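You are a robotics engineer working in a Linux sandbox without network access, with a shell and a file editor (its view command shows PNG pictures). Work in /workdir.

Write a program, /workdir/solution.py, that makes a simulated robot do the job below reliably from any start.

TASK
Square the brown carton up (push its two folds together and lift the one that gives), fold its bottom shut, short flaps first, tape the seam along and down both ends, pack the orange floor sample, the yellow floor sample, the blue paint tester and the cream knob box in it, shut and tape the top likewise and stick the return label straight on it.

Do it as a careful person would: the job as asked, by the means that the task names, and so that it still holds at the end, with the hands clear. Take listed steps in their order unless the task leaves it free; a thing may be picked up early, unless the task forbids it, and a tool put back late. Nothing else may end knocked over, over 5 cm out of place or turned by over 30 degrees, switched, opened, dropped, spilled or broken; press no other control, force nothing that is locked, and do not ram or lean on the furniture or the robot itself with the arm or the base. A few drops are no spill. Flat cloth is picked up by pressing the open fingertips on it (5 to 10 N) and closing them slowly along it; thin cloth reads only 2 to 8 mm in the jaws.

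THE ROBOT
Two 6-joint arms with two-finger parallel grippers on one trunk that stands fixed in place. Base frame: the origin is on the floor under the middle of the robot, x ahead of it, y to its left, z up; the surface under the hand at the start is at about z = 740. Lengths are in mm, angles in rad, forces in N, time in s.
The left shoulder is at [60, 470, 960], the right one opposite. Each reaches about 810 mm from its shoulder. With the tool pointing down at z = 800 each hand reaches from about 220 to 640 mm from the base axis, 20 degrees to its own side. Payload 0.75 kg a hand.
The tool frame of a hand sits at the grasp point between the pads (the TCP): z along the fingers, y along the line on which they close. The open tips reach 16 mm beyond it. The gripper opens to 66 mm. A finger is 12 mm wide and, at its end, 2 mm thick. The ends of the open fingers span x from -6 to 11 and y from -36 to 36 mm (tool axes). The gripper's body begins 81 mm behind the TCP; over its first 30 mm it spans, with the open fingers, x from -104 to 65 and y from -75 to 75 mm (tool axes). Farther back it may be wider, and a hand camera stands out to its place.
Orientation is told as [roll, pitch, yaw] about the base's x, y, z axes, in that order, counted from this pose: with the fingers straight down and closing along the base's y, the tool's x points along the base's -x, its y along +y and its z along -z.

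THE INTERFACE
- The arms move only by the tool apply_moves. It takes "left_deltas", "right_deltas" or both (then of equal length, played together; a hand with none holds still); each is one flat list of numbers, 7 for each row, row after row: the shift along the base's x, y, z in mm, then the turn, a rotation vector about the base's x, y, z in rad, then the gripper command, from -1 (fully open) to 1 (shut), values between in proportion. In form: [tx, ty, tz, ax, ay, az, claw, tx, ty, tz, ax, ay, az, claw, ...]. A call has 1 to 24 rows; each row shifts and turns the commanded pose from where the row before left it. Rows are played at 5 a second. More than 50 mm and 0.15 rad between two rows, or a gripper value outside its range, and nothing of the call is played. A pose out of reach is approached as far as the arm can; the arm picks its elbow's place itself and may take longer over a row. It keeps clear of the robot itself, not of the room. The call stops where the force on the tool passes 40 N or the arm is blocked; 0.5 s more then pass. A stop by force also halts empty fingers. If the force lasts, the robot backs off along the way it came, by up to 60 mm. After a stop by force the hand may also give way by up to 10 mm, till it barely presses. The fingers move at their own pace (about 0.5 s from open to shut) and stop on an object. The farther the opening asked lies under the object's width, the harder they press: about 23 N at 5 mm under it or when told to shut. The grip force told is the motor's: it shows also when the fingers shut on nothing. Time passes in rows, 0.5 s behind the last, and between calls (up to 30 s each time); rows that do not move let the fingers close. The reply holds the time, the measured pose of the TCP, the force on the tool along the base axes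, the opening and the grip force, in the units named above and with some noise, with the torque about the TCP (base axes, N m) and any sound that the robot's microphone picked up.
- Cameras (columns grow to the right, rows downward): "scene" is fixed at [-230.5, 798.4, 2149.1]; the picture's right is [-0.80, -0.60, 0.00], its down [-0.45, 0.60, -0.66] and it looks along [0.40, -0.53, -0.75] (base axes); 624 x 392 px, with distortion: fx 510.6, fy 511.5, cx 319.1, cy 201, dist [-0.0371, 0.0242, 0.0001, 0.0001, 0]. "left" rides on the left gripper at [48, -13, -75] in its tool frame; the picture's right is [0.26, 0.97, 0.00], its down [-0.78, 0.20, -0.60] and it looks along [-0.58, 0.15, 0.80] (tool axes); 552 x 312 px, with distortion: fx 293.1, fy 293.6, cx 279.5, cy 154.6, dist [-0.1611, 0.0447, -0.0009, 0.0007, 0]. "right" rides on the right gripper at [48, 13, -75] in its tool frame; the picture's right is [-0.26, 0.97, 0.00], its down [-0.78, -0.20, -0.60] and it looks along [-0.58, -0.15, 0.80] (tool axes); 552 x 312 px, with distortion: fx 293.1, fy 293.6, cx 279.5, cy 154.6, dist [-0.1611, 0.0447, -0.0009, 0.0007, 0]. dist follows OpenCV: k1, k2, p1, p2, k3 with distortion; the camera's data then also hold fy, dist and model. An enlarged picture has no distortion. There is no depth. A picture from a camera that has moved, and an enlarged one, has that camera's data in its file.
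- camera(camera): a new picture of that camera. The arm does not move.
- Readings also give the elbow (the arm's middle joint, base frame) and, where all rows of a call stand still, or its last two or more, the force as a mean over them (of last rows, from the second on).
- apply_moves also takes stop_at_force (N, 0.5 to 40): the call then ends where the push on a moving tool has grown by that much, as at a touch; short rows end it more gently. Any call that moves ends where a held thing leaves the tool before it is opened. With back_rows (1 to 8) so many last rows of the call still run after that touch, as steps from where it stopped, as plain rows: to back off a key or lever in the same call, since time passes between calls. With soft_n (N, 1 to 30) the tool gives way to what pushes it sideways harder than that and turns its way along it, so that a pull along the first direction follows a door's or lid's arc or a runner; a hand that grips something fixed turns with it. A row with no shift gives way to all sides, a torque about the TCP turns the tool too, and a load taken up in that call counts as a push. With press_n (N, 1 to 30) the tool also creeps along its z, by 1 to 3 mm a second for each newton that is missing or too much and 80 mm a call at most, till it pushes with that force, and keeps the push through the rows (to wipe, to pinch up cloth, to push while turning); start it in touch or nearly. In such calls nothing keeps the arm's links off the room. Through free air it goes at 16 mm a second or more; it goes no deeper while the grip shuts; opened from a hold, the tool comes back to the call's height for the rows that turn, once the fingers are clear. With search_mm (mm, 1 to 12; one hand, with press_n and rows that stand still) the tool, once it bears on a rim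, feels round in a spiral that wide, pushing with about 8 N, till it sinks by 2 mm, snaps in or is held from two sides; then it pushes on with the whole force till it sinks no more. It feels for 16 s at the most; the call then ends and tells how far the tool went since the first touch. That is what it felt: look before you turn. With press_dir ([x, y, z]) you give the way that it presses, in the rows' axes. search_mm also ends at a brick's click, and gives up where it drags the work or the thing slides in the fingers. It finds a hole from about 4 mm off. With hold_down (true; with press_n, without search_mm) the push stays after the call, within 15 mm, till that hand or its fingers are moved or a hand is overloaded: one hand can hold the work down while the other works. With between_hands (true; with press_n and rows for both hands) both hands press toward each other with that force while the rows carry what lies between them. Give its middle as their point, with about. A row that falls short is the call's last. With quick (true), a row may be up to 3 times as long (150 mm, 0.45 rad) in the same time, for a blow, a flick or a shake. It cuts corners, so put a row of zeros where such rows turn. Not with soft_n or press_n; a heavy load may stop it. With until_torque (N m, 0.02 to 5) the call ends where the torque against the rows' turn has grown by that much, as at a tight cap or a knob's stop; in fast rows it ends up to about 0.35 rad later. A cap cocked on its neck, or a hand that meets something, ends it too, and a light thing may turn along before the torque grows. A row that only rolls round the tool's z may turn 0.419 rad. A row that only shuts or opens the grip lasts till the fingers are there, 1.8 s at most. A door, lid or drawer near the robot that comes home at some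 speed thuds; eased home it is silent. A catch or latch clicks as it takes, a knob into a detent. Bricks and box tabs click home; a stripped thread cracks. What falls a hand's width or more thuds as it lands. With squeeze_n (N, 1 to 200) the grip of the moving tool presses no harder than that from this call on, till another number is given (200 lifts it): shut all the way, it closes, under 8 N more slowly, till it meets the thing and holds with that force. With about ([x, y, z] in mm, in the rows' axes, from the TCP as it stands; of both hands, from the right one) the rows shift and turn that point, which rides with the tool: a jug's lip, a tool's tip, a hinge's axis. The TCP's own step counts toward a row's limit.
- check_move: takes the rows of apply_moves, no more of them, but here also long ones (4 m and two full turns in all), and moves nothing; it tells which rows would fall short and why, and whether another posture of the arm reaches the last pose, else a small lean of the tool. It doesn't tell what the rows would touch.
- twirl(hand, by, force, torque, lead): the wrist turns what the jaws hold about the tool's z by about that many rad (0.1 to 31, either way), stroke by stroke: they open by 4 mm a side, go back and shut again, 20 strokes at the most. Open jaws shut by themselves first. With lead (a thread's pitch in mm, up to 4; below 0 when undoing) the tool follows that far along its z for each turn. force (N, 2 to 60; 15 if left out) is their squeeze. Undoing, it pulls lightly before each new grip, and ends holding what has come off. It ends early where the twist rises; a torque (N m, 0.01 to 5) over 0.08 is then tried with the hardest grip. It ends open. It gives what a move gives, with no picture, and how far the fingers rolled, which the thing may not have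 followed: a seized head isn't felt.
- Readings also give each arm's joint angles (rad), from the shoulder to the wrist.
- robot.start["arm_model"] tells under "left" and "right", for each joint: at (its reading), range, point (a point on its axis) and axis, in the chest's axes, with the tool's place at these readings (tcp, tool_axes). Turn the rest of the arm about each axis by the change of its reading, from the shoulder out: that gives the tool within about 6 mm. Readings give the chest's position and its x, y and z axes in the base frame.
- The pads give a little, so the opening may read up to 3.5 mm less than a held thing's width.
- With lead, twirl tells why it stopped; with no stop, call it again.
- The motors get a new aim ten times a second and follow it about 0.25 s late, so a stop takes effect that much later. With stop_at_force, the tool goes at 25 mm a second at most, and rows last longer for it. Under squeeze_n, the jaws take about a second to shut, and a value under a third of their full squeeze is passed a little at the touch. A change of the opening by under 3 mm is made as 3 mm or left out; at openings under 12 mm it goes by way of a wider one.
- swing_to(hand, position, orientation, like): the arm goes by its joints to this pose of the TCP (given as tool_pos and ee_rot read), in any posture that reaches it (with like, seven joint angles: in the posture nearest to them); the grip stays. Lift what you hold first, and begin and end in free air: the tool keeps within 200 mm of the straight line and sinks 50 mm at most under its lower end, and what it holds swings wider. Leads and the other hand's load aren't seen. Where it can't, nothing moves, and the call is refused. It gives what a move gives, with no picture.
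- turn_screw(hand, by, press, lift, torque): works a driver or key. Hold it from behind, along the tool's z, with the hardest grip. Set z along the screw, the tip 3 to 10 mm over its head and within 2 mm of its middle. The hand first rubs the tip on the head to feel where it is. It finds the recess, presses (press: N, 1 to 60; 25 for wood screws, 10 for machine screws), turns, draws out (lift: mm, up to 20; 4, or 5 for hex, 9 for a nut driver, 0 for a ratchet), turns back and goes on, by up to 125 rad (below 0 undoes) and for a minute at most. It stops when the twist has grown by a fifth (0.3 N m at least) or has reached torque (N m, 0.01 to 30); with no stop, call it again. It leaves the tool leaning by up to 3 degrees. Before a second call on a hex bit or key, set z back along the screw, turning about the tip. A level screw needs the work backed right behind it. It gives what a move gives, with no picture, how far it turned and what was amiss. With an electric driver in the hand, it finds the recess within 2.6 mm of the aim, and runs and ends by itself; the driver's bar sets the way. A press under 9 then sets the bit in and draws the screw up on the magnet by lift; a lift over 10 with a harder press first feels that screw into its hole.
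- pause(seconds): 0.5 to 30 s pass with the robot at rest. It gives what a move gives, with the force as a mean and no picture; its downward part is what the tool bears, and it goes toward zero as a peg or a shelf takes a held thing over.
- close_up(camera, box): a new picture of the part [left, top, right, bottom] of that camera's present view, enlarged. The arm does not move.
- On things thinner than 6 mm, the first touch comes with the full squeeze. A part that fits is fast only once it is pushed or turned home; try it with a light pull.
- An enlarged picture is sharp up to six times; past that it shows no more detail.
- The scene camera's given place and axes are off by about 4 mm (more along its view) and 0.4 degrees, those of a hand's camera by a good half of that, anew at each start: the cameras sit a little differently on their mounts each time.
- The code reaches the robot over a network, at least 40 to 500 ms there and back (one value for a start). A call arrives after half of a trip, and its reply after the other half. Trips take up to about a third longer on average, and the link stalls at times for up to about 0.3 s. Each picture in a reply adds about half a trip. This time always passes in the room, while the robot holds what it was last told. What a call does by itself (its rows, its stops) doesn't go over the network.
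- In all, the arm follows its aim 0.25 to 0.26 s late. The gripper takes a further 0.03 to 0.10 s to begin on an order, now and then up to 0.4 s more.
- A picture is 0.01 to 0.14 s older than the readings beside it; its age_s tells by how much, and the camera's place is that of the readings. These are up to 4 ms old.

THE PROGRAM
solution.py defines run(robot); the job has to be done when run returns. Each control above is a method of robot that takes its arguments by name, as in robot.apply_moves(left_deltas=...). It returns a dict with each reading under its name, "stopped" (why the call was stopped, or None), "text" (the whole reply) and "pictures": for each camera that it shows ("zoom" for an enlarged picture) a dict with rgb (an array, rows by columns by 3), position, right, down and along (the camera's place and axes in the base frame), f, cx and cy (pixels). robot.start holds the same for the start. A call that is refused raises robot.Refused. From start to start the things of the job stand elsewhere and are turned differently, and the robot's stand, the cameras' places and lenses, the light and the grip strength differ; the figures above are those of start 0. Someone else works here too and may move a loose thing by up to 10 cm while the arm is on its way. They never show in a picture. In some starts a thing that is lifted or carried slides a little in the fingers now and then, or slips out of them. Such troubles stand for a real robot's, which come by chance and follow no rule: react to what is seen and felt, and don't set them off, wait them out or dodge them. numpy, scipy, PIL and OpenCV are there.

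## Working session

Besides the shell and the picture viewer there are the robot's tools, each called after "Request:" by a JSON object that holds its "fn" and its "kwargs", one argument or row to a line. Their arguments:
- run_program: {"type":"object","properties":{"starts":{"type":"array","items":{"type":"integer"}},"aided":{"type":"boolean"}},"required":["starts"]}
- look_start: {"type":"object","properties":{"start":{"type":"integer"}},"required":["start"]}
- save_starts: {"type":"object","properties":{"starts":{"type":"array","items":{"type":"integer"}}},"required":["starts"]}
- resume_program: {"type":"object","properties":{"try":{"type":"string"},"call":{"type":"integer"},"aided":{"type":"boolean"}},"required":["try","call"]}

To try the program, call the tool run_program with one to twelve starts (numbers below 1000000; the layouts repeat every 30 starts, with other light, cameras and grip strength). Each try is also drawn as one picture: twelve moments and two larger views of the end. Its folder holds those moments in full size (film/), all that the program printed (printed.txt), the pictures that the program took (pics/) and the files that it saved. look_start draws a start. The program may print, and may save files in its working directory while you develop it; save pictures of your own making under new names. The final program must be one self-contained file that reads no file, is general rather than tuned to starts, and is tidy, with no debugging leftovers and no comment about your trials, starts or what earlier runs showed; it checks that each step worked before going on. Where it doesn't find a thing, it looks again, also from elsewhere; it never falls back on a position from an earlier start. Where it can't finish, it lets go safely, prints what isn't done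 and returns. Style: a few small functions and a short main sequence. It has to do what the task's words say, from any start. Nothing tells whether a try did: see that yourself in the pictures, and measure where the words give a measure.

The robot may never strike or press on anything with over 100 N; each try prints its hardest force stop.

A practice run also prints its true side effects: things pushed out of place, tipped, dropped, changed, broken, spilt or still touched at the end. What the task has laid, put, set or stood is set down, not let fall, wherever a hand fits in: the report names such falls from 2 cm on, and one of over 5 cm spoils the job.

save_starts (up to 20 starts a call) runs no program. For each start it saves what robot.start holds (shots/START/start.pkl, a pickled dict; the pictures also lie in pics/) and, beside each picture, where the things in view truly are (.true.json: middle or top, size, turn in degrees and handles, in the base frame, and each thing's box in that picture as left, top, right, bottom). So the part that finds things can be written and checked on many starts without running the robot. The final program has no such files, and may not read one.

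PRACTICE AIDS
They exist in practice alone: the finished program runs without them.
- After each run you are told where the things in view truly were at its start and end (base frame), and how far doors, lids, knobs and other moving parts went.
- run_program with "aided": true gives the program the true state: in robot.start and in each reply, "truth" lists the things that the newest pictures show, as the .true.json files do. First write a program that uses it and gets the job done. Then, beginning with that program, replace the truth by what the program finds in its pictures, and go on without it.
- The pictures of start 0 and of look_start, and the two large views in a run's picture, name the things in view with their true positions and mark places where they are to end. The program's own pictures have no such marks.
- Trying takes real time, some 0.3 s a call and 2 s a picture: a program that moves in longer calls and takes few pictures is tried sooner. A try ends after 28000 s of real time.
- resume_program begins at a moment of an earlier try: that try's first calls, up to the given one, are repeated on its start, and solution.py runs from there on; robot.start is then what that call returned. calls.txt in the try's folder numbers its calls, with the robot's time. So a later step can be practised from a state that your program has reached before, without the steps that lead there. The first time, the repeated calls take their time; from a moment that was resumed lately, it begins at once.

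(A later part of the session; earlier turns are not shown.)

View /workdir/tmp/a.png

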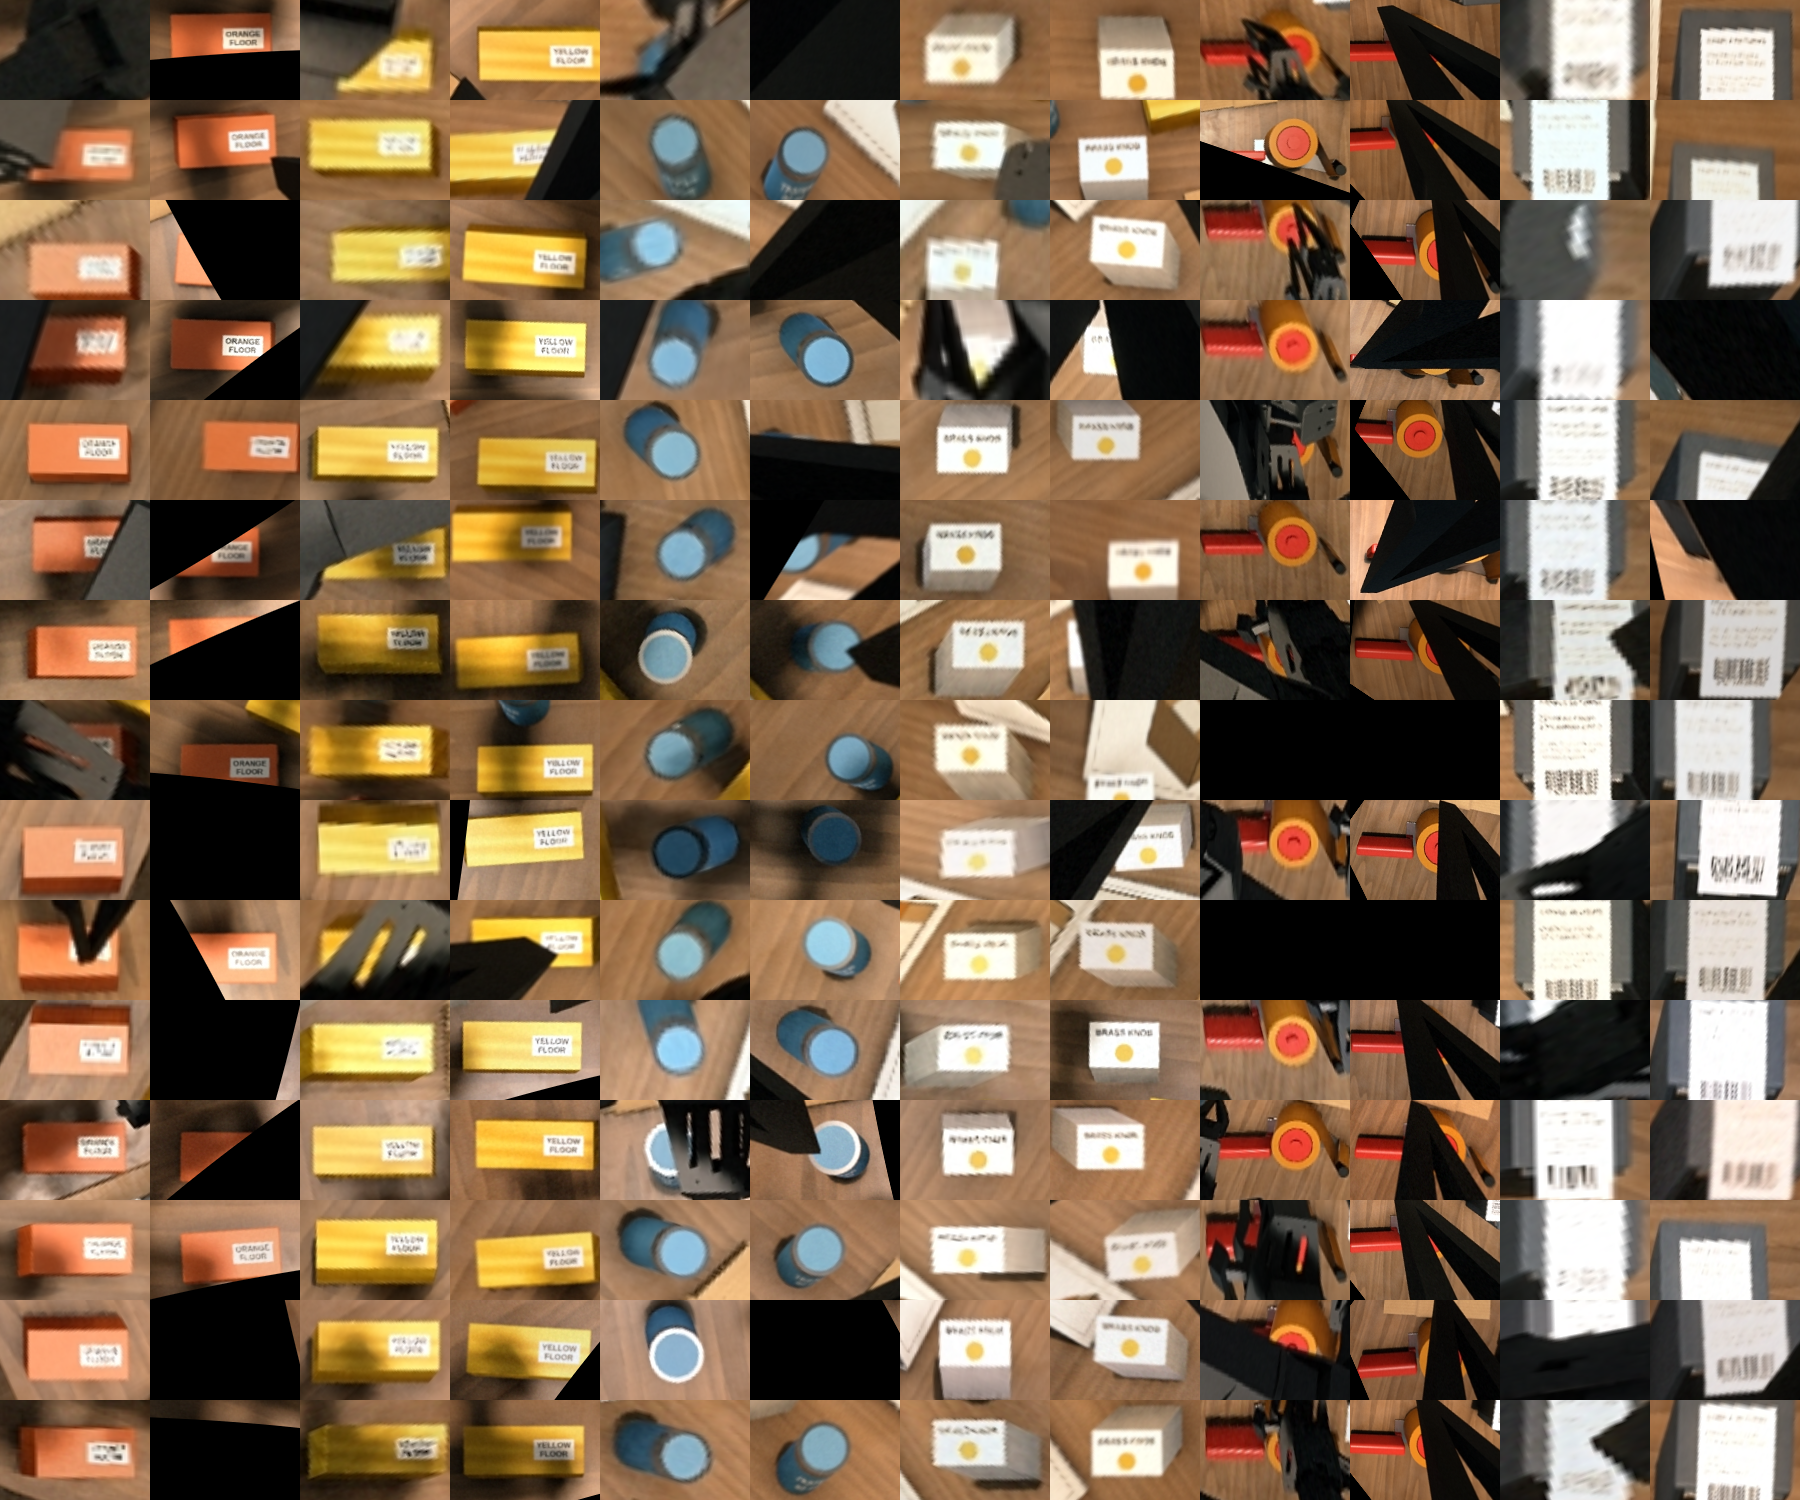

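```bash
cd /workdir; ls; wc -l *.py tmp/*.py
```

```text
__pycache__
core.py
dev.py
fake.py
geo.py
lib.py
pics
runs
shots
sight.py
solution.py
start0
steps.py
tmp
  216 core.py
   61 dev.py
   31 fake.py
   41 geo.py
  208 lib.py
  137 sight.py
   22 solution.py
  184 steps.py
    8 tmp/c1.py
   12 tmp/c2.py
   39 tmp/cal.py
   32 tmp/cal2.py
   13 tmp/f.py
   16 tmp/fitk.py
   14 tmp/fitplat.py
   15 tmp/g.py
   10 tmp/k.py
   30 tmp/lay.py
   18 tmp/mont.py
   15 tmp/plan.py
   11 tmp/sheet.py
   17 tmp/t.py
 1150 total
```

```bash
cd /workdir; cat core.py; cat steps.py
```

```text
import numpy as np
from scipy.spatial.transform import Rotation

HANDS = ("left", "right")
TABLE = 740.0
OPEN = 66.0


# ---------------------------------------------------------------- poses (4 x 4, mm and degrees)

def shift(x=0.0, y=0.0, z=0.0):
    pose = np.eye(4)
    pose[:3, 3] = x, y, z
    return pose


def turn(axis, degrees):
    i, j = {"x": (1, 2), "y": (2, 0), "z": (0, 1)}[axis]
    c, s = np.cos(np.radians(degrees)), np.sin(np.radians(degrees))
    pose = np.eye(4)
    pose[i, i], pose[i, j], pose[j, i], pose[j, j] = c, -s, s, c
    return pose


def pose_of(position, rotation):
    pose = shift(*position)
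    pose[:3, :3] = rotation
    return pose


def inverse(pose):
    return pose_of(-pose[:3, :3].T @ pose[:3, 3], pose[:3, :3].T)


def apply(pose, points):
    return np.asarray(points, float) @ pose[:3, :3].T + pose[:3, 3]


def step_between(a, b):
    """Shift and rotation vector, in the base's axes, that lead from pose a to pose b."""
    return np.r_[b[:3, 3] - a[:3, 3], Rotation.from_matrix(b[:3, :3] @ a[:3, :3].T).as_rotvec()]


def stepped(pose, step):
    return pose_of(pose[:3, 3] + step[:3], Rotation.from_rotvec(step[3:]).as_matrix() @ pose[:3, :3])


def lean(azimuth, tilt, roll=0.0):
    """Fingers tilted from straight down toward an azimuth; with no roll they are side by side."""
    return turn("z", azimuth) @ turn("y", 180 - tilt) @ turn("z", roll)


def tip_at(point, attitude, side=0.0):
    """Tool pose that puts the fingertips' middle, or the spot `side` mm along their line, on a point."""
    return shift(*point) @ attitude @ shift(-2, -side, -16)


# ---------------------------------------------------------------- kinematics

SHOULDER = {"left": np.array([60, 470, 960.0]), "right": np.array([60, -470, 960.0])}
UPPER_ARM, FOREARM, WRIST, CRANK = 305.85, 300.0, 199.8, 11.22
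JOINT_LOW = np.array([-168, -98, 8, -168, -99, -167])
JOINT_HIGH = np.array([168, 64, 172, 168, 120, 167])
FRICTION_LAG = np.array([0.17, 0.55, 0.4, 0.2, 0.22, 0.2])
STIFFNESS = np.array([78, 250, 240, 30, 85, 20]) * 1000


def links(hand, q):
    """Poses of the elbow, the wrist and the tool at these joint angles."""
    upper = shift(*SHOULDER[hand]) @ turn("z", q[0]) @ turn("y", q[1] + CRANK)
    elbow = upper @ shift(z=UPPER_ARM) @ turn("y", q[2] - CRANK)
    wrist = elbow @ shift(z=FOREARM) @ turn("z", q[3]) @ turn("y", q[4]) @ turn("z", q[5])
    return elbow, wrist, wrist @ shift(z=WRIST)


def postures(hand, pose):
    """Both wrist postures that give a tool pose; a stretched arm where it is out of reach."""
    w = apply(pose, [0, 0, -WRIST]) - SHOULDER[hand]
    d = min(np.linalg.norm(w), UPPER_ARM + FOREARM - 1e-6)
    bend = 180 - np.degrees(np.arccos((UPPER_ARM**2 + FOREARM**2 - d * d) / (2 * UPPER_ARM * FOREARM)))
    rise = np.arccos((UPPER_ARM**2 + d * d - FOREARM**2) / (2 * UPPER_ARM * d))
    q0, q1 = np.degrees([np.arctan2(w[1], w[0]), np.arctan2(np.hypot(w[0], w[1]), w[2]) - rise])
    m = (turn("z", q0) @ turn("y", q1 + bend)).T @ pose
    q3, q4, q5 = np.degrees([np.arctan2(m[1, 2], m[0, 2]), np.arccos(np.clip(m[2, 2], -1, 1)),
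                             np.arctan2(m[2, 1], -m[2, 0])])
    arm = [q0, q1 - CRANK, bend + CRANK]
    return np.array([arm + [q3, q4, q5], arm + [q3 % 360 - 180, -q4, q5 % 360 - 180]])


def nearest_posture(hand, pose, near):
    return min(postures(hand, pose), key=lambda q: np.abs((q - near + 180) % 360 - 180).sum())


def deflection(hand, q, force, point):
    """Degrees by which the joints' aims must lead for a point of the tool to exert a force."""
    spots = np.array([apply(links(hand, q + np.degrees(1e-4) * way)[2], point) for way in np.eye(7, 6)])
    return np.degrees((spots[:6] - spots[6]) @ force / 1e-4 / STIFFNESS)


def joint_room(q):
    """Degrees to the nearest joint limit; a nearly straight elbow counts as one."""
    return min((q - JOINT_LOW).min(), (JOINT_HIGH - q).min(), q[2] - CRANK - 12)


def path_room(hand, q, poses):
    """The least joint room along a path that is begun in the posture q."""
    room = np.inf
    for pose in poses:
        q = q + (nearest_posture(hand, pose, q) - q + 180) % 360 - 180
        room = min(room, joint_room(q))
    return room


# ---------------------------------------------------------------- moving the arms

class Trouble(Exception):
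    """A step did not work."""


class Arms:
    """Plays paths on the soft arms, leading each joint by its friction lag."""

    def __init__(self, robot):
        self.robot, self.reading = robot, robot.start
        self.goal = {h: self.pose(h) for h in HANDS}
        self.command = dict(self.goal)
        self.lead = {h: np.zeros(6) for h in HANDS}
        self.opening = {h: OPEN for h in HANDS}
        self.force = {h: np.zeros(3) for h in HANDS}
        self.contact = {h: np.array([2, 0, 16.0]) for h in HANDS}
        self.load = {h: (0.0, np.zeros(3)) for h in HANDS}

    def pose(self, hand):
        rotation = Rotation.from_euler("xyz", self.reading[hand + "_ee_rot"]).as_matrix()
        return pose_of(self.reading[hand + "_tool_pos"], rotation) @ turn("y", 180)

    def joints(self, hand):
        q = np.degrees(self.reading[hand + "_joint angles"])[[0, 1, 3, 4, 5, 6]]
        return q * [-1, 1, 1, -1, 1, -1] if hand == "left" else q

    def width(self, hand):
        return self.reading[hand + "_gripper_width"]

    def tip(self, hand, side=0.0):
        return apply(self.pose(hand), [2, side, 16])

    def _rows(self, hand, poses, forces):
        q = nearest_posture(hand, self.goal[hand], self.joints(hand))
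        rows = []
        for pose, force in zip(poses, forces):
            q_next = nearest_posture(hand, pose, q)
            self.lead[hand] = np.clip(self.lead[hand] + 4 * (q_next - q), -FRICTION_LAG, FRICTION_LAG)
            q = q_next
            weight, middle = self.load[hand]
            extra = deflection(hand, q, force, self.contact[hand]) + deflection(hand, q, [0, 0, weight], middle)
            command = links(hand, q + self.lead[hand] + extra)[2]
            rows += [*step_between(self.command[hand], command), 1 - 2 * self.opening[hand] / OPEN]
            self.command[hand], self.goal[hand], self.force[hand] = command, pose, force
        return [float(v) for v in rows]

    def move(self, paths, step=30.0, free=True, wait=0, push=None, **options):
        """Takes each hand through its poses; `free` says that they end touching nothing firm, and
        `push` gives for a hand the force that it exerts at each pose, or at all of them."""
        forces = {h: np.broadcast_to((push or {}).get(h, self.force[h]), (len(paths[h]), 3)) for h in paths}
        poses, pushes = {h: [self.goal[h]] for h in paths}, {h: [self.force[h]] for h in paths}
        for i, targets in enumerate(zip(*paths.values())):
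            steps = {h: step_between(poses[h][-1], t) for h, t in zip(paths, targets)}
            n = 1 + int(max(max(np.linalg.norm(s[:3]) / step, np.linalg.norm(s[3:]) / 0.11,
                                np.linalg.norm(forces[h][i] - pushes[h][-1]) / 2.5) for h, s in steps.items()))
            for h in paths:
                poses[h] += [stepped(poses[h][-1], steps[h] * (k + 1) / n) for k in range(n)]
                pushes[h] += list(np.linspace(pushes[h][-1], forces[h][i], n + 1)[1:])
        for h in paths:
            poses[h], pushes[h] = (rows[h][1:] + rows[h][-1:] * wait for rows in (poses, pushes))
        for k in range(0, len(poses[h]), 24):
            deltas = {h + "_deltas": self._rows(h, poses[h][k:k + 24], pushes[h][k:k + 24]) for h in paths}
            self.reading = self.robot.apply_moves(**deltas, **options)
            if self.reading["stopped"] or "out of reach" in self.reading["text"]:
                for h in paths:
                    self.goal[h] = self.command[h] = self.pose(h)
                    self.lead[h], self.force[h] = np.zeros(6), np.zeros(3)
                return False
        if free:
            for h in paths:
                self.command[h] = stepped(self.command[h], step_between(self.goal[h], self.pose(h)))
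        return True

    def go(self, hand, *poses, push=None, **options):
        return self.move({hand: list(poses)}, push=None if push is None else {hand: push}, **options)

    def settle(self, hand, pose, step=30.0, within=1.5):
        """Goes to a pose in free air and corrects until the reading agrees."""
        for _ in range(3):
            self.go(hand, pose, step=step)
            if np.linalg.norm(self.pose(hand)[:3, 3] - pose[:3, 3]) < within:
                break
            self.goal[hand] = self.pose(hand)

    def grip(self, hand, opening, **options):
        self.opening[hand] = opening
        self.go(hand, self.goal[hand], wait=3, free=False, **options)

    def joint_path(self, hand, end):
        """Poses on the way to a posture by the joints, never lower than the straight line."""
        start = nearest_posture(hand, self.goal[hand], self.joints(hand))
        heights = self.goal[hand][2, 3], links(hand, end)[2][2, 3]
        path = []
        for share in np.linspace(0, 1, 13)[1:]:
            way = links(hand, start + share * (end - start))[2]
            way[2, 3] = max(way[2, 3], np.interp(share, (0, 1), heights))
            path.append(way)
        return path

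    def travel(self, targets, **options):
        """Goes by the joints to the first of a hand's poses."""
        return self.move({h: self.joint_path(h, postures(h, poses[0])[0]) for h, poses in targets.items()}, **options)
from dev import *
SG={'left':1,'right':-1}
def rot(T): return pose_of([0,0,0],T[:3,:3])
def sc(p): return np.sin(np.radians(p)),np.cos(np.radians(p))
def both(f): return {h:f(h) for h in HANDS}
def standing(a):
    a.cam('scene'); c=a.T['brown carton']; up=c['centre'][2]<830; return shift(*c['centre'][:2],840.5 if up else 918)@turn('z',c['yaw']+90)@shift(-81.5 if up else 81.5)
def stand_up(a,C0,end):
    d=step_between(C0,end); yaw0=np.degrees(np.arctan2(C0[1,0],C0[0,0])); yaw1=np.degrees(np.arctan2(end[1,0],end[0,0]))
    def Cs(s): return shift(*(C0[:3,3]+s*d[:3]))@shift(z=48*np.sin(np.pi*s)**0.6)@turn('z',yaw0+s*(yaw1-yaw0))@turn('y',90*s)
    def H(h,s,d=0): return Cs(s)@shift(-47,SG[h]*111.5)@turn('z',-SG[h]*(3+s*(12 if h=='left' else 6)))@shift(-54-d,0,22*(1-s*0)+d*0.2*(1-s))@lean(0,76)
    a.opening={'left':44,'right':44}
    S=np.linspace(0,1,13)
    a.travel({h:[shift(z=170)@H(h,0,70)]+[H(h,s) for s in S] for h in HANDS})
    a.move({h:[shift(z=30)@H(h,0,70),H(h,0,55),H(h,0)] for h in HANDS}); a.move({h:[H(h,0)] for h in HANDS})
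    a.opening={'left':0,'right':0}; a.move({h:[H(h,0)] for h in HANDS},wait=3,free=False); a.show('pinch',*HANDS)
    a.move({h:[H(h,s) for s in S[1:]] for h in HANDS},step=12,free=False)
    a.move({h:[shift(z=-6)@H(h,1)] for h in HANDS},step=2,free=False); a.show('down',*HANDS)
    a.opening={'left':44,'right':44}; a.move({h:[a.goal[h]] for h in HANDS},wait=3,free=False)
    a.move({h:[H(h,1,55)@turn('y',-20)] for h in HANDS},step=20); a.show('free',*HANDS)
def fold_short(a,B,top=160,holds=(2,)):
    def N(h,p): s,c=sc(p); return np.array([0,SG[h]*c,s])
    def P(h,p,r=None,off=0):
        s,c=sc(p); n=N(h,p); r=r or np.interp(p,(60,150),(48,36))
        return B@touch(np.array([0,SG[h]*(110-r*s),r*c])+n*(3+off),n,lean(-90*SG[h],np.interp(p,(0,90,130),(42,28,21)),-90*SG[h]),1)@shift(y=SG[h]*34)
    A=list(range(0,top-4,10))+[top]; a.opening={'left':66,'right':66}
    for h in HANDS: a.contact[h]=np.array([2,-SG[h]*34,16.])
    a.travel({h:[P(h,0,115,50)]+[P(h,p) for p in A] for h in HANDS})
    a.move({h:[P(h,0,48,30),P(h,0,48,12)] for h in HANDS}); a.show('near',*HANDS)
    for part in (A[:5],A[5:10],A[10:]):
        a.move({h:[P(h,p) for p in part] for h in HANDS},push={h:[-B[:3,:3]@N(h,p)*np.interp(p,(0,50,100,160),(2,3.5,4.5,7)) for p in part] for h in HANDS},step=6,free=False); a.show(part[-1],*HANDS)
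    down={h:a.force[h] for h in HANDS}
    for i,t in enumerate(holds):
        if i: a.move({h:[P(h,p) for p in (80,100,120,top)] for h in HANDS},push=down,step=6,free=False)
        while t>0: a.reading=a.robot.pause(seconds=min(t,30)); t-=30
        a.cam('scene'); a.show('held',*HANDS)
        a.move({h:[P(h,p) for p in (140,120,100,80,55) if p<top] for h in HANDS},push={h:[0,0,0] for h in HANDS},step=10); a.show('free %d'%holds[i],*HANDS)
    a.move({h:[P(h,55,45,80)] for h in HANDS})
    for h in HANDS: a.contact[h]=np.array([2,0,16.])
SIDE={'left':-1,'right':1}
def flap(B,side,p): return B@shift(side*80,0,3.5)@turn('y',-side*p)
def corner(B,h,p,d=0): return flap(B,SIDE[h],p)@shift(SIDE[h]*1.5,SG[h]*84,60)@lean(-90*SG[h],55,90-90*SG[h])@shift(z=-d)
def crease_long(a,B0,B1,start):
    L,R=HANDS; a.opening={h:50 for h in HANDS}; A=np.linspace(0,1,10); end={L:66,R:40}
    path={h:[corner(shift(z=6*np.sin(np.pi*s)**.5)@stepped(B0,s*step_between(B0,B1)),h,start[h]+s*(end[h]-start[h])) for s in A] for h in HANDS}
    a.travel({h:[path[h][0]@shift(z=-80)]+path[h] for h in HANDS})
    a.move({h:path[h][:1] for h in HANDS},step=15); a.move({h:path[h][:1] for h in HANDS}); a.show('near',*HANDS)
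    a.opening={h:0 for h in HANDS}; a.move({h:[a.goal[h]] for h in HANDS},wait=3,free=False); a.show('pinch',*HANDS)
    a.move({h:path[h][1:] for h in HANDS},step=8,free=False,wait=10); a.show('near in',*HANDS)
    a.move({L:[corner(B1,L,p) for p in (52,42,34)],R:[corner(B1,R,p) for p in (46,58,70)]},step=8,free=False); a.show('far in',*HANDS)
    a.grip(L,24); a.go(L,corner(B1,L,34,60)); a.show('L off',L,R)
def shut_long(a,B,B1):
    L,R=HANDS
    def PL(p,off=0): return tip_at(apply(flap(B,-1,p),[-3-off,45,np.interp(p,(40,90),(52,47))]),rot(B)@lean(-90,45),-33)@shift(-np.interp(p,(20,90),(0,6)))
    a.opening[L]=66; a.contact[L]=np.array([2,-33,16.])
    a.go(L,shift(z=60)@a.goal[L],shift(z=70)@PL(10,6),PL(10,6)); a.show('L near',L,R)
    part=(20,30,40,50,58); a.go(L,*[PL(p) for p in part],push=[B[:3,:3]@[np.interp(p,(20,50),(0,1.5)),0,-np.interp(p,(20,60),(0,2))] for p in part],step=6,free=False); a.show(part[-1],L,R)
    a.contact[L]=np.array([2,0,16.]); a.opening[R]=28
    a.go(R,corner(B1,R,65),wait=3,free=False); a.show('R open',L,R); a.go(R,shift(*B[:3,:3]@[0,-65,15])@corner(B1,R,65),step=12); a.show('R off',L,R)
    a.go(L,PL(70),PL(80),PL(90),push=[[0,0,-6],[0,0,-9],[0,0,-14]],step=5,free=False); a.show('held',L,R)
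G0=pose_of([0,0,0],np.array([[0,0,-1],[0,-1,0],[-1,0,0.]]).T)
ROLLER=np.array([141,-50,0.])
def gun_at(B,y,z,b,x=0): return B@shift(x,y,z)@turn('x',-b)@G0@shift(*-ROLLER)
def gun_in_hand(a,tag=''):
    """tool pose in the gun frame from truth"""
    for c in('scene','left','right'):
        a.T.pop('red tape gun',0); a.cam(c)
        if 'red tape gun' in a.T: break
    else: print(tag,'gun unseen'); return
    g=a.T['red tape gun']; I=inverse(a.pose('right')); c,h=apply(I,[g['centre'],g['handles'][0]]); d=c-h
    droop=np.degrees(np.arctan2(d[2],d[0])); Rg=inverse(lean(0,droop,180)); G=shift(*c)@Rg
    print(tag,'gun droop %.0f'%droop,'tcp in gun',inverse(G)[:3,3],'dy %.0f'%d[1],'roller',apply(a.pose('right')@G,ROLLER))
    return inverse(G)
def take_gun(a,G,B):
    R='right'; a.opening[R]=55
    P=next(p for k in(0,3,-3,6,-6,9,-9,12,-12,15,-15) for p in [G@shift(-60,-17,6)@lean(k,0,180)] if abs(postures(R,p)[0][5])<165)
    a.go(R,shift(0,-60,60)@a.goal[R]); a.travel({R:[shift(z=220)@P,P]}); a.settle(R,shift(z=60)@P); a.settle(R,P,step=10); a.grip(R,0); a.show('gun',R)
    a.load[R]=(3,np.array([60,-15,35.]))
    a.go(R,shift(z=100)@P,step=12); a.go(R,shift(z=370)@P,step=25); H=gun_in_hand(a,'up')
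    a.travel({R:[gun_at(B,-220,20,0)@H]},step=20)
    return gun_in_hand(a,'hang')
RC,CY,CZ=16.,109.,2.5
Q=RC*np.pi/2
def track(s):
    """roller centre (y,z) and outward normal at arc length s from the seam's middle"""
    k=np.sign(s) or 1; t=np.clip((abs(s)-CY)/RC,0,np.pi/2); n=np.array([k*np.sin(t),np.cos(t)])
    return np.array([k*min(abs(s),CY),CZ-max(abs(s)-CY-Q,0)])+RC*n,n
def along(yz):
    S=np.arange(-220,220,0.5); d=[np.linalg.norm(track(s)[0]-yz) for s in S]; s=S[np.argmin(d)]; p,n=track(s); return s,(yz-p)@n
def heard(a): return ' '.join(l for l in a.reading['text'].split('\n') if 'heard' in l)
def roll(a,B,H,S,beta,press,st):
    R='right'
    for s in S:
        p,n=track(s); t=np.array([n[1],-n[0]]); F=st['pull']*t-press(s)*n
        a.go(R,gun_at(B,*p,beta(s),st['x'])@H,push=B[:3,:3]@[0,*F],step=5,free=False)
        m=apply(inverse(B)@a.pose(R)@inverse(H),ROLLER); sm,off=along(m[1:])
        st['pull']=np.clip(st['pull']+0.2*(s-sm),-2,12); st['x']=np.clip(st['x']-0.4*m[0],-20,20)
        print('s %.0f at %.0f off %.0f x %.0f pull %.1f'%(s,sm,off,m[0],st['pull']),'F',(B[:3,:3].T@a.reading['right_force']).round(),'w',a.width(R),a.st().replace('lbf:93','').replace('rbf:93',''),heard(a))
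def true_roller(a,B,H):
    for c in('right','scene','left'):
        a.T.pop('red tape gun',0); a.cam(c)
        if 'red tape gun' in a.T: break
    g=a.T['red tape gun']; c=np.array(g['centre']); d=c-g['handles'][0]; d/=np.linalg.norm(d); z=(a.pose('right')@inverse(H))[:3,2]; z=z-d*(z@d); z/=np.linalg.norm(z)
    G=pose_of(c,np.column_stack([d,np.cross(z,d),z]))@turn('z',-10.45); G=inverse(B)@G
    return 'true %s beta %.0f'%(apply(G,ROLLER),np.degrees(np.arctan2(-G[1,0],-G[2,0])))
def tell(a,B,H,tag):
    print(tag,'read',apply(inverse(B)@a.pose('right')@inverse(H),ROLLER),'F',(B[:3,:3].T@a.reading['right_force']).round(),'w',a.width('right'),heard(a),true_roller(a,B,H),a.st().replace('lbf:93','').replace('rbf:93',''))
def runner(a,B,H):
    R='right'; a.contact[R]=apply(inverse(H),ROLLER)
    def run(*rows,**k):
        a.go(R,*[gun_at(B,y,z,b)@H for y,z,b,_,_ in rows],push=[B[:3,:3]@[0,fy,fz] for *_,fy,fz in rows],step=6,free=False,**k); tell(a,B,H,rows[-1][:3])
    return run
def tape(a,B,H):
    L,R=HANDS; run=runner(a,B,H)
    a.settle(R,gun_at(B,-155,-46,-45)@H)
    run((-125,-46,-45,0,0),(-125,-46,-45,8,0),wait=3)
    run((-125,0,-45,7,0)); run((-125,14,-45,3,1),(-121,28,-35,0,2),(-100,32,-10,0,1),(-100,18.5,-5,0,-7))
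    run((15,18.5,0,1,-7))
    hold=B@tip_at([55,65,6.5],lean(-150,42))
    a.go(L,shift(z=25)@a.goal[L],push=[0,0,0],step=8); a.opening[L]=0; a.go(L,B@tip_at([75,115,50],lean(-150,42)))
    run((85,18.5,10,1,-7)); a.go(L,shift(z=25)@hold); a.go(L,hold,push=[0,0,-12],step=5,free=False); a.show('hold',L)
    run((115,18.5,20,2,-5)); run((135,18,35,2,-1),(145,10,45,1,0),(140,-5,45,0,0)); run((125,-5,48,-7,0)); run((125,-48,55,-7,-1))
    return run
def put_gun(a,G):
    R='right'; H=a.mem['H']; droop=np.degrees(np.arctan2(H[0,2],-H[2,2]))
    P=next(p for k in(0,3,-3,6,-6,9,-9,12,-12,15,-15) for p in [G@shift(*H[:3,3])@lean(k,0,180)] if abs(postures(R,p)[0][5])<165)
    a.travel({R:[shift(z=370)@P]},step=20); r=153-H[0,3]; d=-P[:3,0]*-1
    a.go(R,*[shift(*(d*r*(1-np.cos(t))))@shift(z=r*np.sin(t))@P for t in np.radians([droop+8,droop])],step=20)
    a.load[R]=(0,np.zeros(3))
    a.go(R,*[shift(*(d*r*(1-np.cos(t))))@shift(z=r*np.sin(t))@P for t in np.radians([25,15,8,0])],step=10,free=False); a.show('gun down',R)
    a.grip(R,50); a.go(R,shift(z=120)@P); a.cam('right'); print(a.T['red tape gun'])
def look(a,h,target,att,dist=230):
    p,Rc=lib.CAM[h]; d=lib.unit(Rc@[0,-0.25,1]); T=att.copy(); T[:3,3]=np.array(target)-att[:3,:3]@(p+dist*d); return T
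def lay_down(a,B,end):
    """B: standing frame; end: centre frame when lying"""
    C0=B@shift(z=-47); d=end[:3,3]-C0[:3,3]; yaw0=np.degrees(np.arctan2(C0[1,0],C0[0,0])); yaw1=np.degrees(np.arctan2(end[1,0],end[0,0]))
    def Cs(s):
        t=np.pi/2*s; p=C0[:3,3]+s*d; p[2]=740+83*np.sin(t)+131*np.cos(t)+(0 if s in(0,1) else 8)
        return shift(*p)@turn('z',yaw0+s*(yaw1-yaw0))@turn('y',90*s)
    def H(h,s,off=0,back=0): return Cs(s)@shift(-60,SG[h]*(113+off),-12)@turn('y',np.interp(s,(0,0.35),(-50,-25))-90*s)@shift(z=back)@tip_at([0,0,0],lean(-90*SG[h],42,-90*SG[h]),SG[h]*33)
    S=np.linspace(0,1,10); a.opening={h:66 for h in HANDS}
    a.travel({h:[H(h,0,20,90)] for h in HANDS}); a.move({h:[H(h,0,14,30),H(h,0,14)] for h in HANDS}); a.show('near',*HANDS)
    def F(h,s): return Cs(s)[:3,:3]@[0,-SG[h]*7,0]
    for h in HANDS: a.contact[h]=np.array([2,SG[h]*33,16.])
    a.move({h:[H(h,0)] for h in HANDS},step=4,free=False); a.move({h:[H(h,0)] for h in HANDS},push={h:F(h,0) for h in HANDS},free=False,wait=2)
    for part in (S[:1],S[1:4],S[4:7],S[7:]):
        a.move({h:[H(h,s) for s in part] for h in HANDS},push={h:[F(h,s) for s in part] for h in HANDS},step=10,free=False); a.show(part[-1],*HANDS); a.cam('scene')
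    a.move({h:[shift(z=-5)@H(h,1)] for h in HANDS},step=3,free=False)
    a.move({h:[H(h,1,5),H(h,1,20),shift(z=90)@H(h,1,20)] for h in HANDS},push={h:[0,0,0] for h in HANDS},step=15); a.show('free',*HANDS)
    for h in HANDS: a.contact[h]=np.array([2,0,16.])
def lying(a,flipped):
    a.cam('scene'); c=a.T['brown carton']; return shift(*c['centre'][:2],823)@turn('z',(c['yaw']+180)%180-90)
SIZE={'orange floor sample':(100,50,20),'yellow floor sample':(120,48,20),'blue paint tester':(54,54,41),'cream knob box':(70,45,38)}
def pick(a,h,name,squeeze=10):
    t=a.T[name]; l,w,hh=SIZE[name]; I=shift(*t['centre'][:2],740)@turn('z',t['yaw'])
    C=[tip_at(apply(I,[0,0,max(hh-16,4)]),lean(az,al)) for al in(12,20,28) for az in (range(-90,91,30) if l==w else (t['yaw'],t['yaw']+180))]
    P=max(C,key=lambda P:min(joint_room(postures(h,P)[0]),12)); a.opening[h]=66
    a.travel({h:[shift(z=210)@P]}); a.settle(h,shift(z=45)@P); a.settle(h,P,step=10); a.grip(h,0,squeeze_n=squeeze); a.show('got '+name,h)
    held=inverse(a.pose(h))@I; a.go(h,shift(z=240)@P); a.reading=a.robot.pause(seconds=1); a.show('up',h)
    return held
def stow(a,h,B,name,held,tilts,floor=0):
    l,w,hh=SIZE[name]; corners=apply(held,[[x*l/2,y*w/2,0] for x in(-1,1) for y in(-1,1)]); mid=apply(held,[0,0,0]); s=np.sign(tilts[0])
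    def at(x,tilt,z=None,clear=0):
        A=turn('y',-tilt)@lean(-90,12); rail=apply(A,[-5,0,-93])
        return B@shift(x-rail[0],-apply(A,mid)[1],83.5+z-rail[2] if z is not None else -94+floor+clear-apply(A,corners)[:,2].min())@A
    way=[at(x*s,20*s,z) for z,x in((170,-35),(85,-35),(55,10),(32,10),(5,-7),(-22,-7))]; end=[at(0,t,clear=6) for t in tilts]
    way=[p for p in way if p[2,3]>end[0][2,3]+5]
    a.travel({h:way[:1]}); a.settle(h,way[0]); a.go(h,*way[1:4],step=12,free=False); a.show('entering',h); a.go(h,*way[4:],*end,step=8,free=False); a.show('in',h)
    a.cam('scene'); print(a.T[name]['centre'])
    a.grip(h,w+8); a.go(h,shift(z=30)@end[-1],step=8,free=False); a.go(h,at(0,tilts[-1]*0.7,60),at(0,0,150),step=15); a.show('out',h); a.cam(h)
    for n in SIZE:
        if n in a.T and abs(a.T[n]['centre'][1]-B[1,3])<110: print('  ',n,apply(inverse(B),a.T[n]['centre']),a.T[n]['yaw'],a.T[n]['tilt'])
def slide(a,B0,B1):
    def H(h,B,off=0,z=-35): return B@touch([0,SG[h]*(113+off),z],[0,SG[h],0],lean(-90*SG[h],35),34)
    a.opening={h:66 for h in HANDS}
    a.travel({h:[H(h,B0,30,110)] for h in HANDS}); a.move({h:[H(h,B0,15),H(h,B0,3)] for h in HANDS},step=15)
    way=[stepped(B0,s*step_between(B0,B1)) for s in np.linspace(0,1,6)]
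    a.move({h:[H(h,B) for B in way] for h in HANDS},push={h:[B[:3,:3]@[0,-SG[h]*6,0] for B in way] for h in HANDS},step=10,free=False); a.show('slid',*HANDS)
    a.move({h:[H(h,B1,8),H(h,B1,25),H(h,B1,40,130)] for h in HANDS},push={h:[0,0,0] for h in HANDS},step=15)
def lab(a,tag):
    a.T.pop('return label',0)
    for c in ('right','scene'):
        a.cam(c)
    t=a.T.get('return label',{}); print(tag,'tip',a.tip('right'),'F',a.reading['right_force'],'w',a.width('right'),heard(a),{k:v for k,v in t.items() if k not in('name','box')})
```

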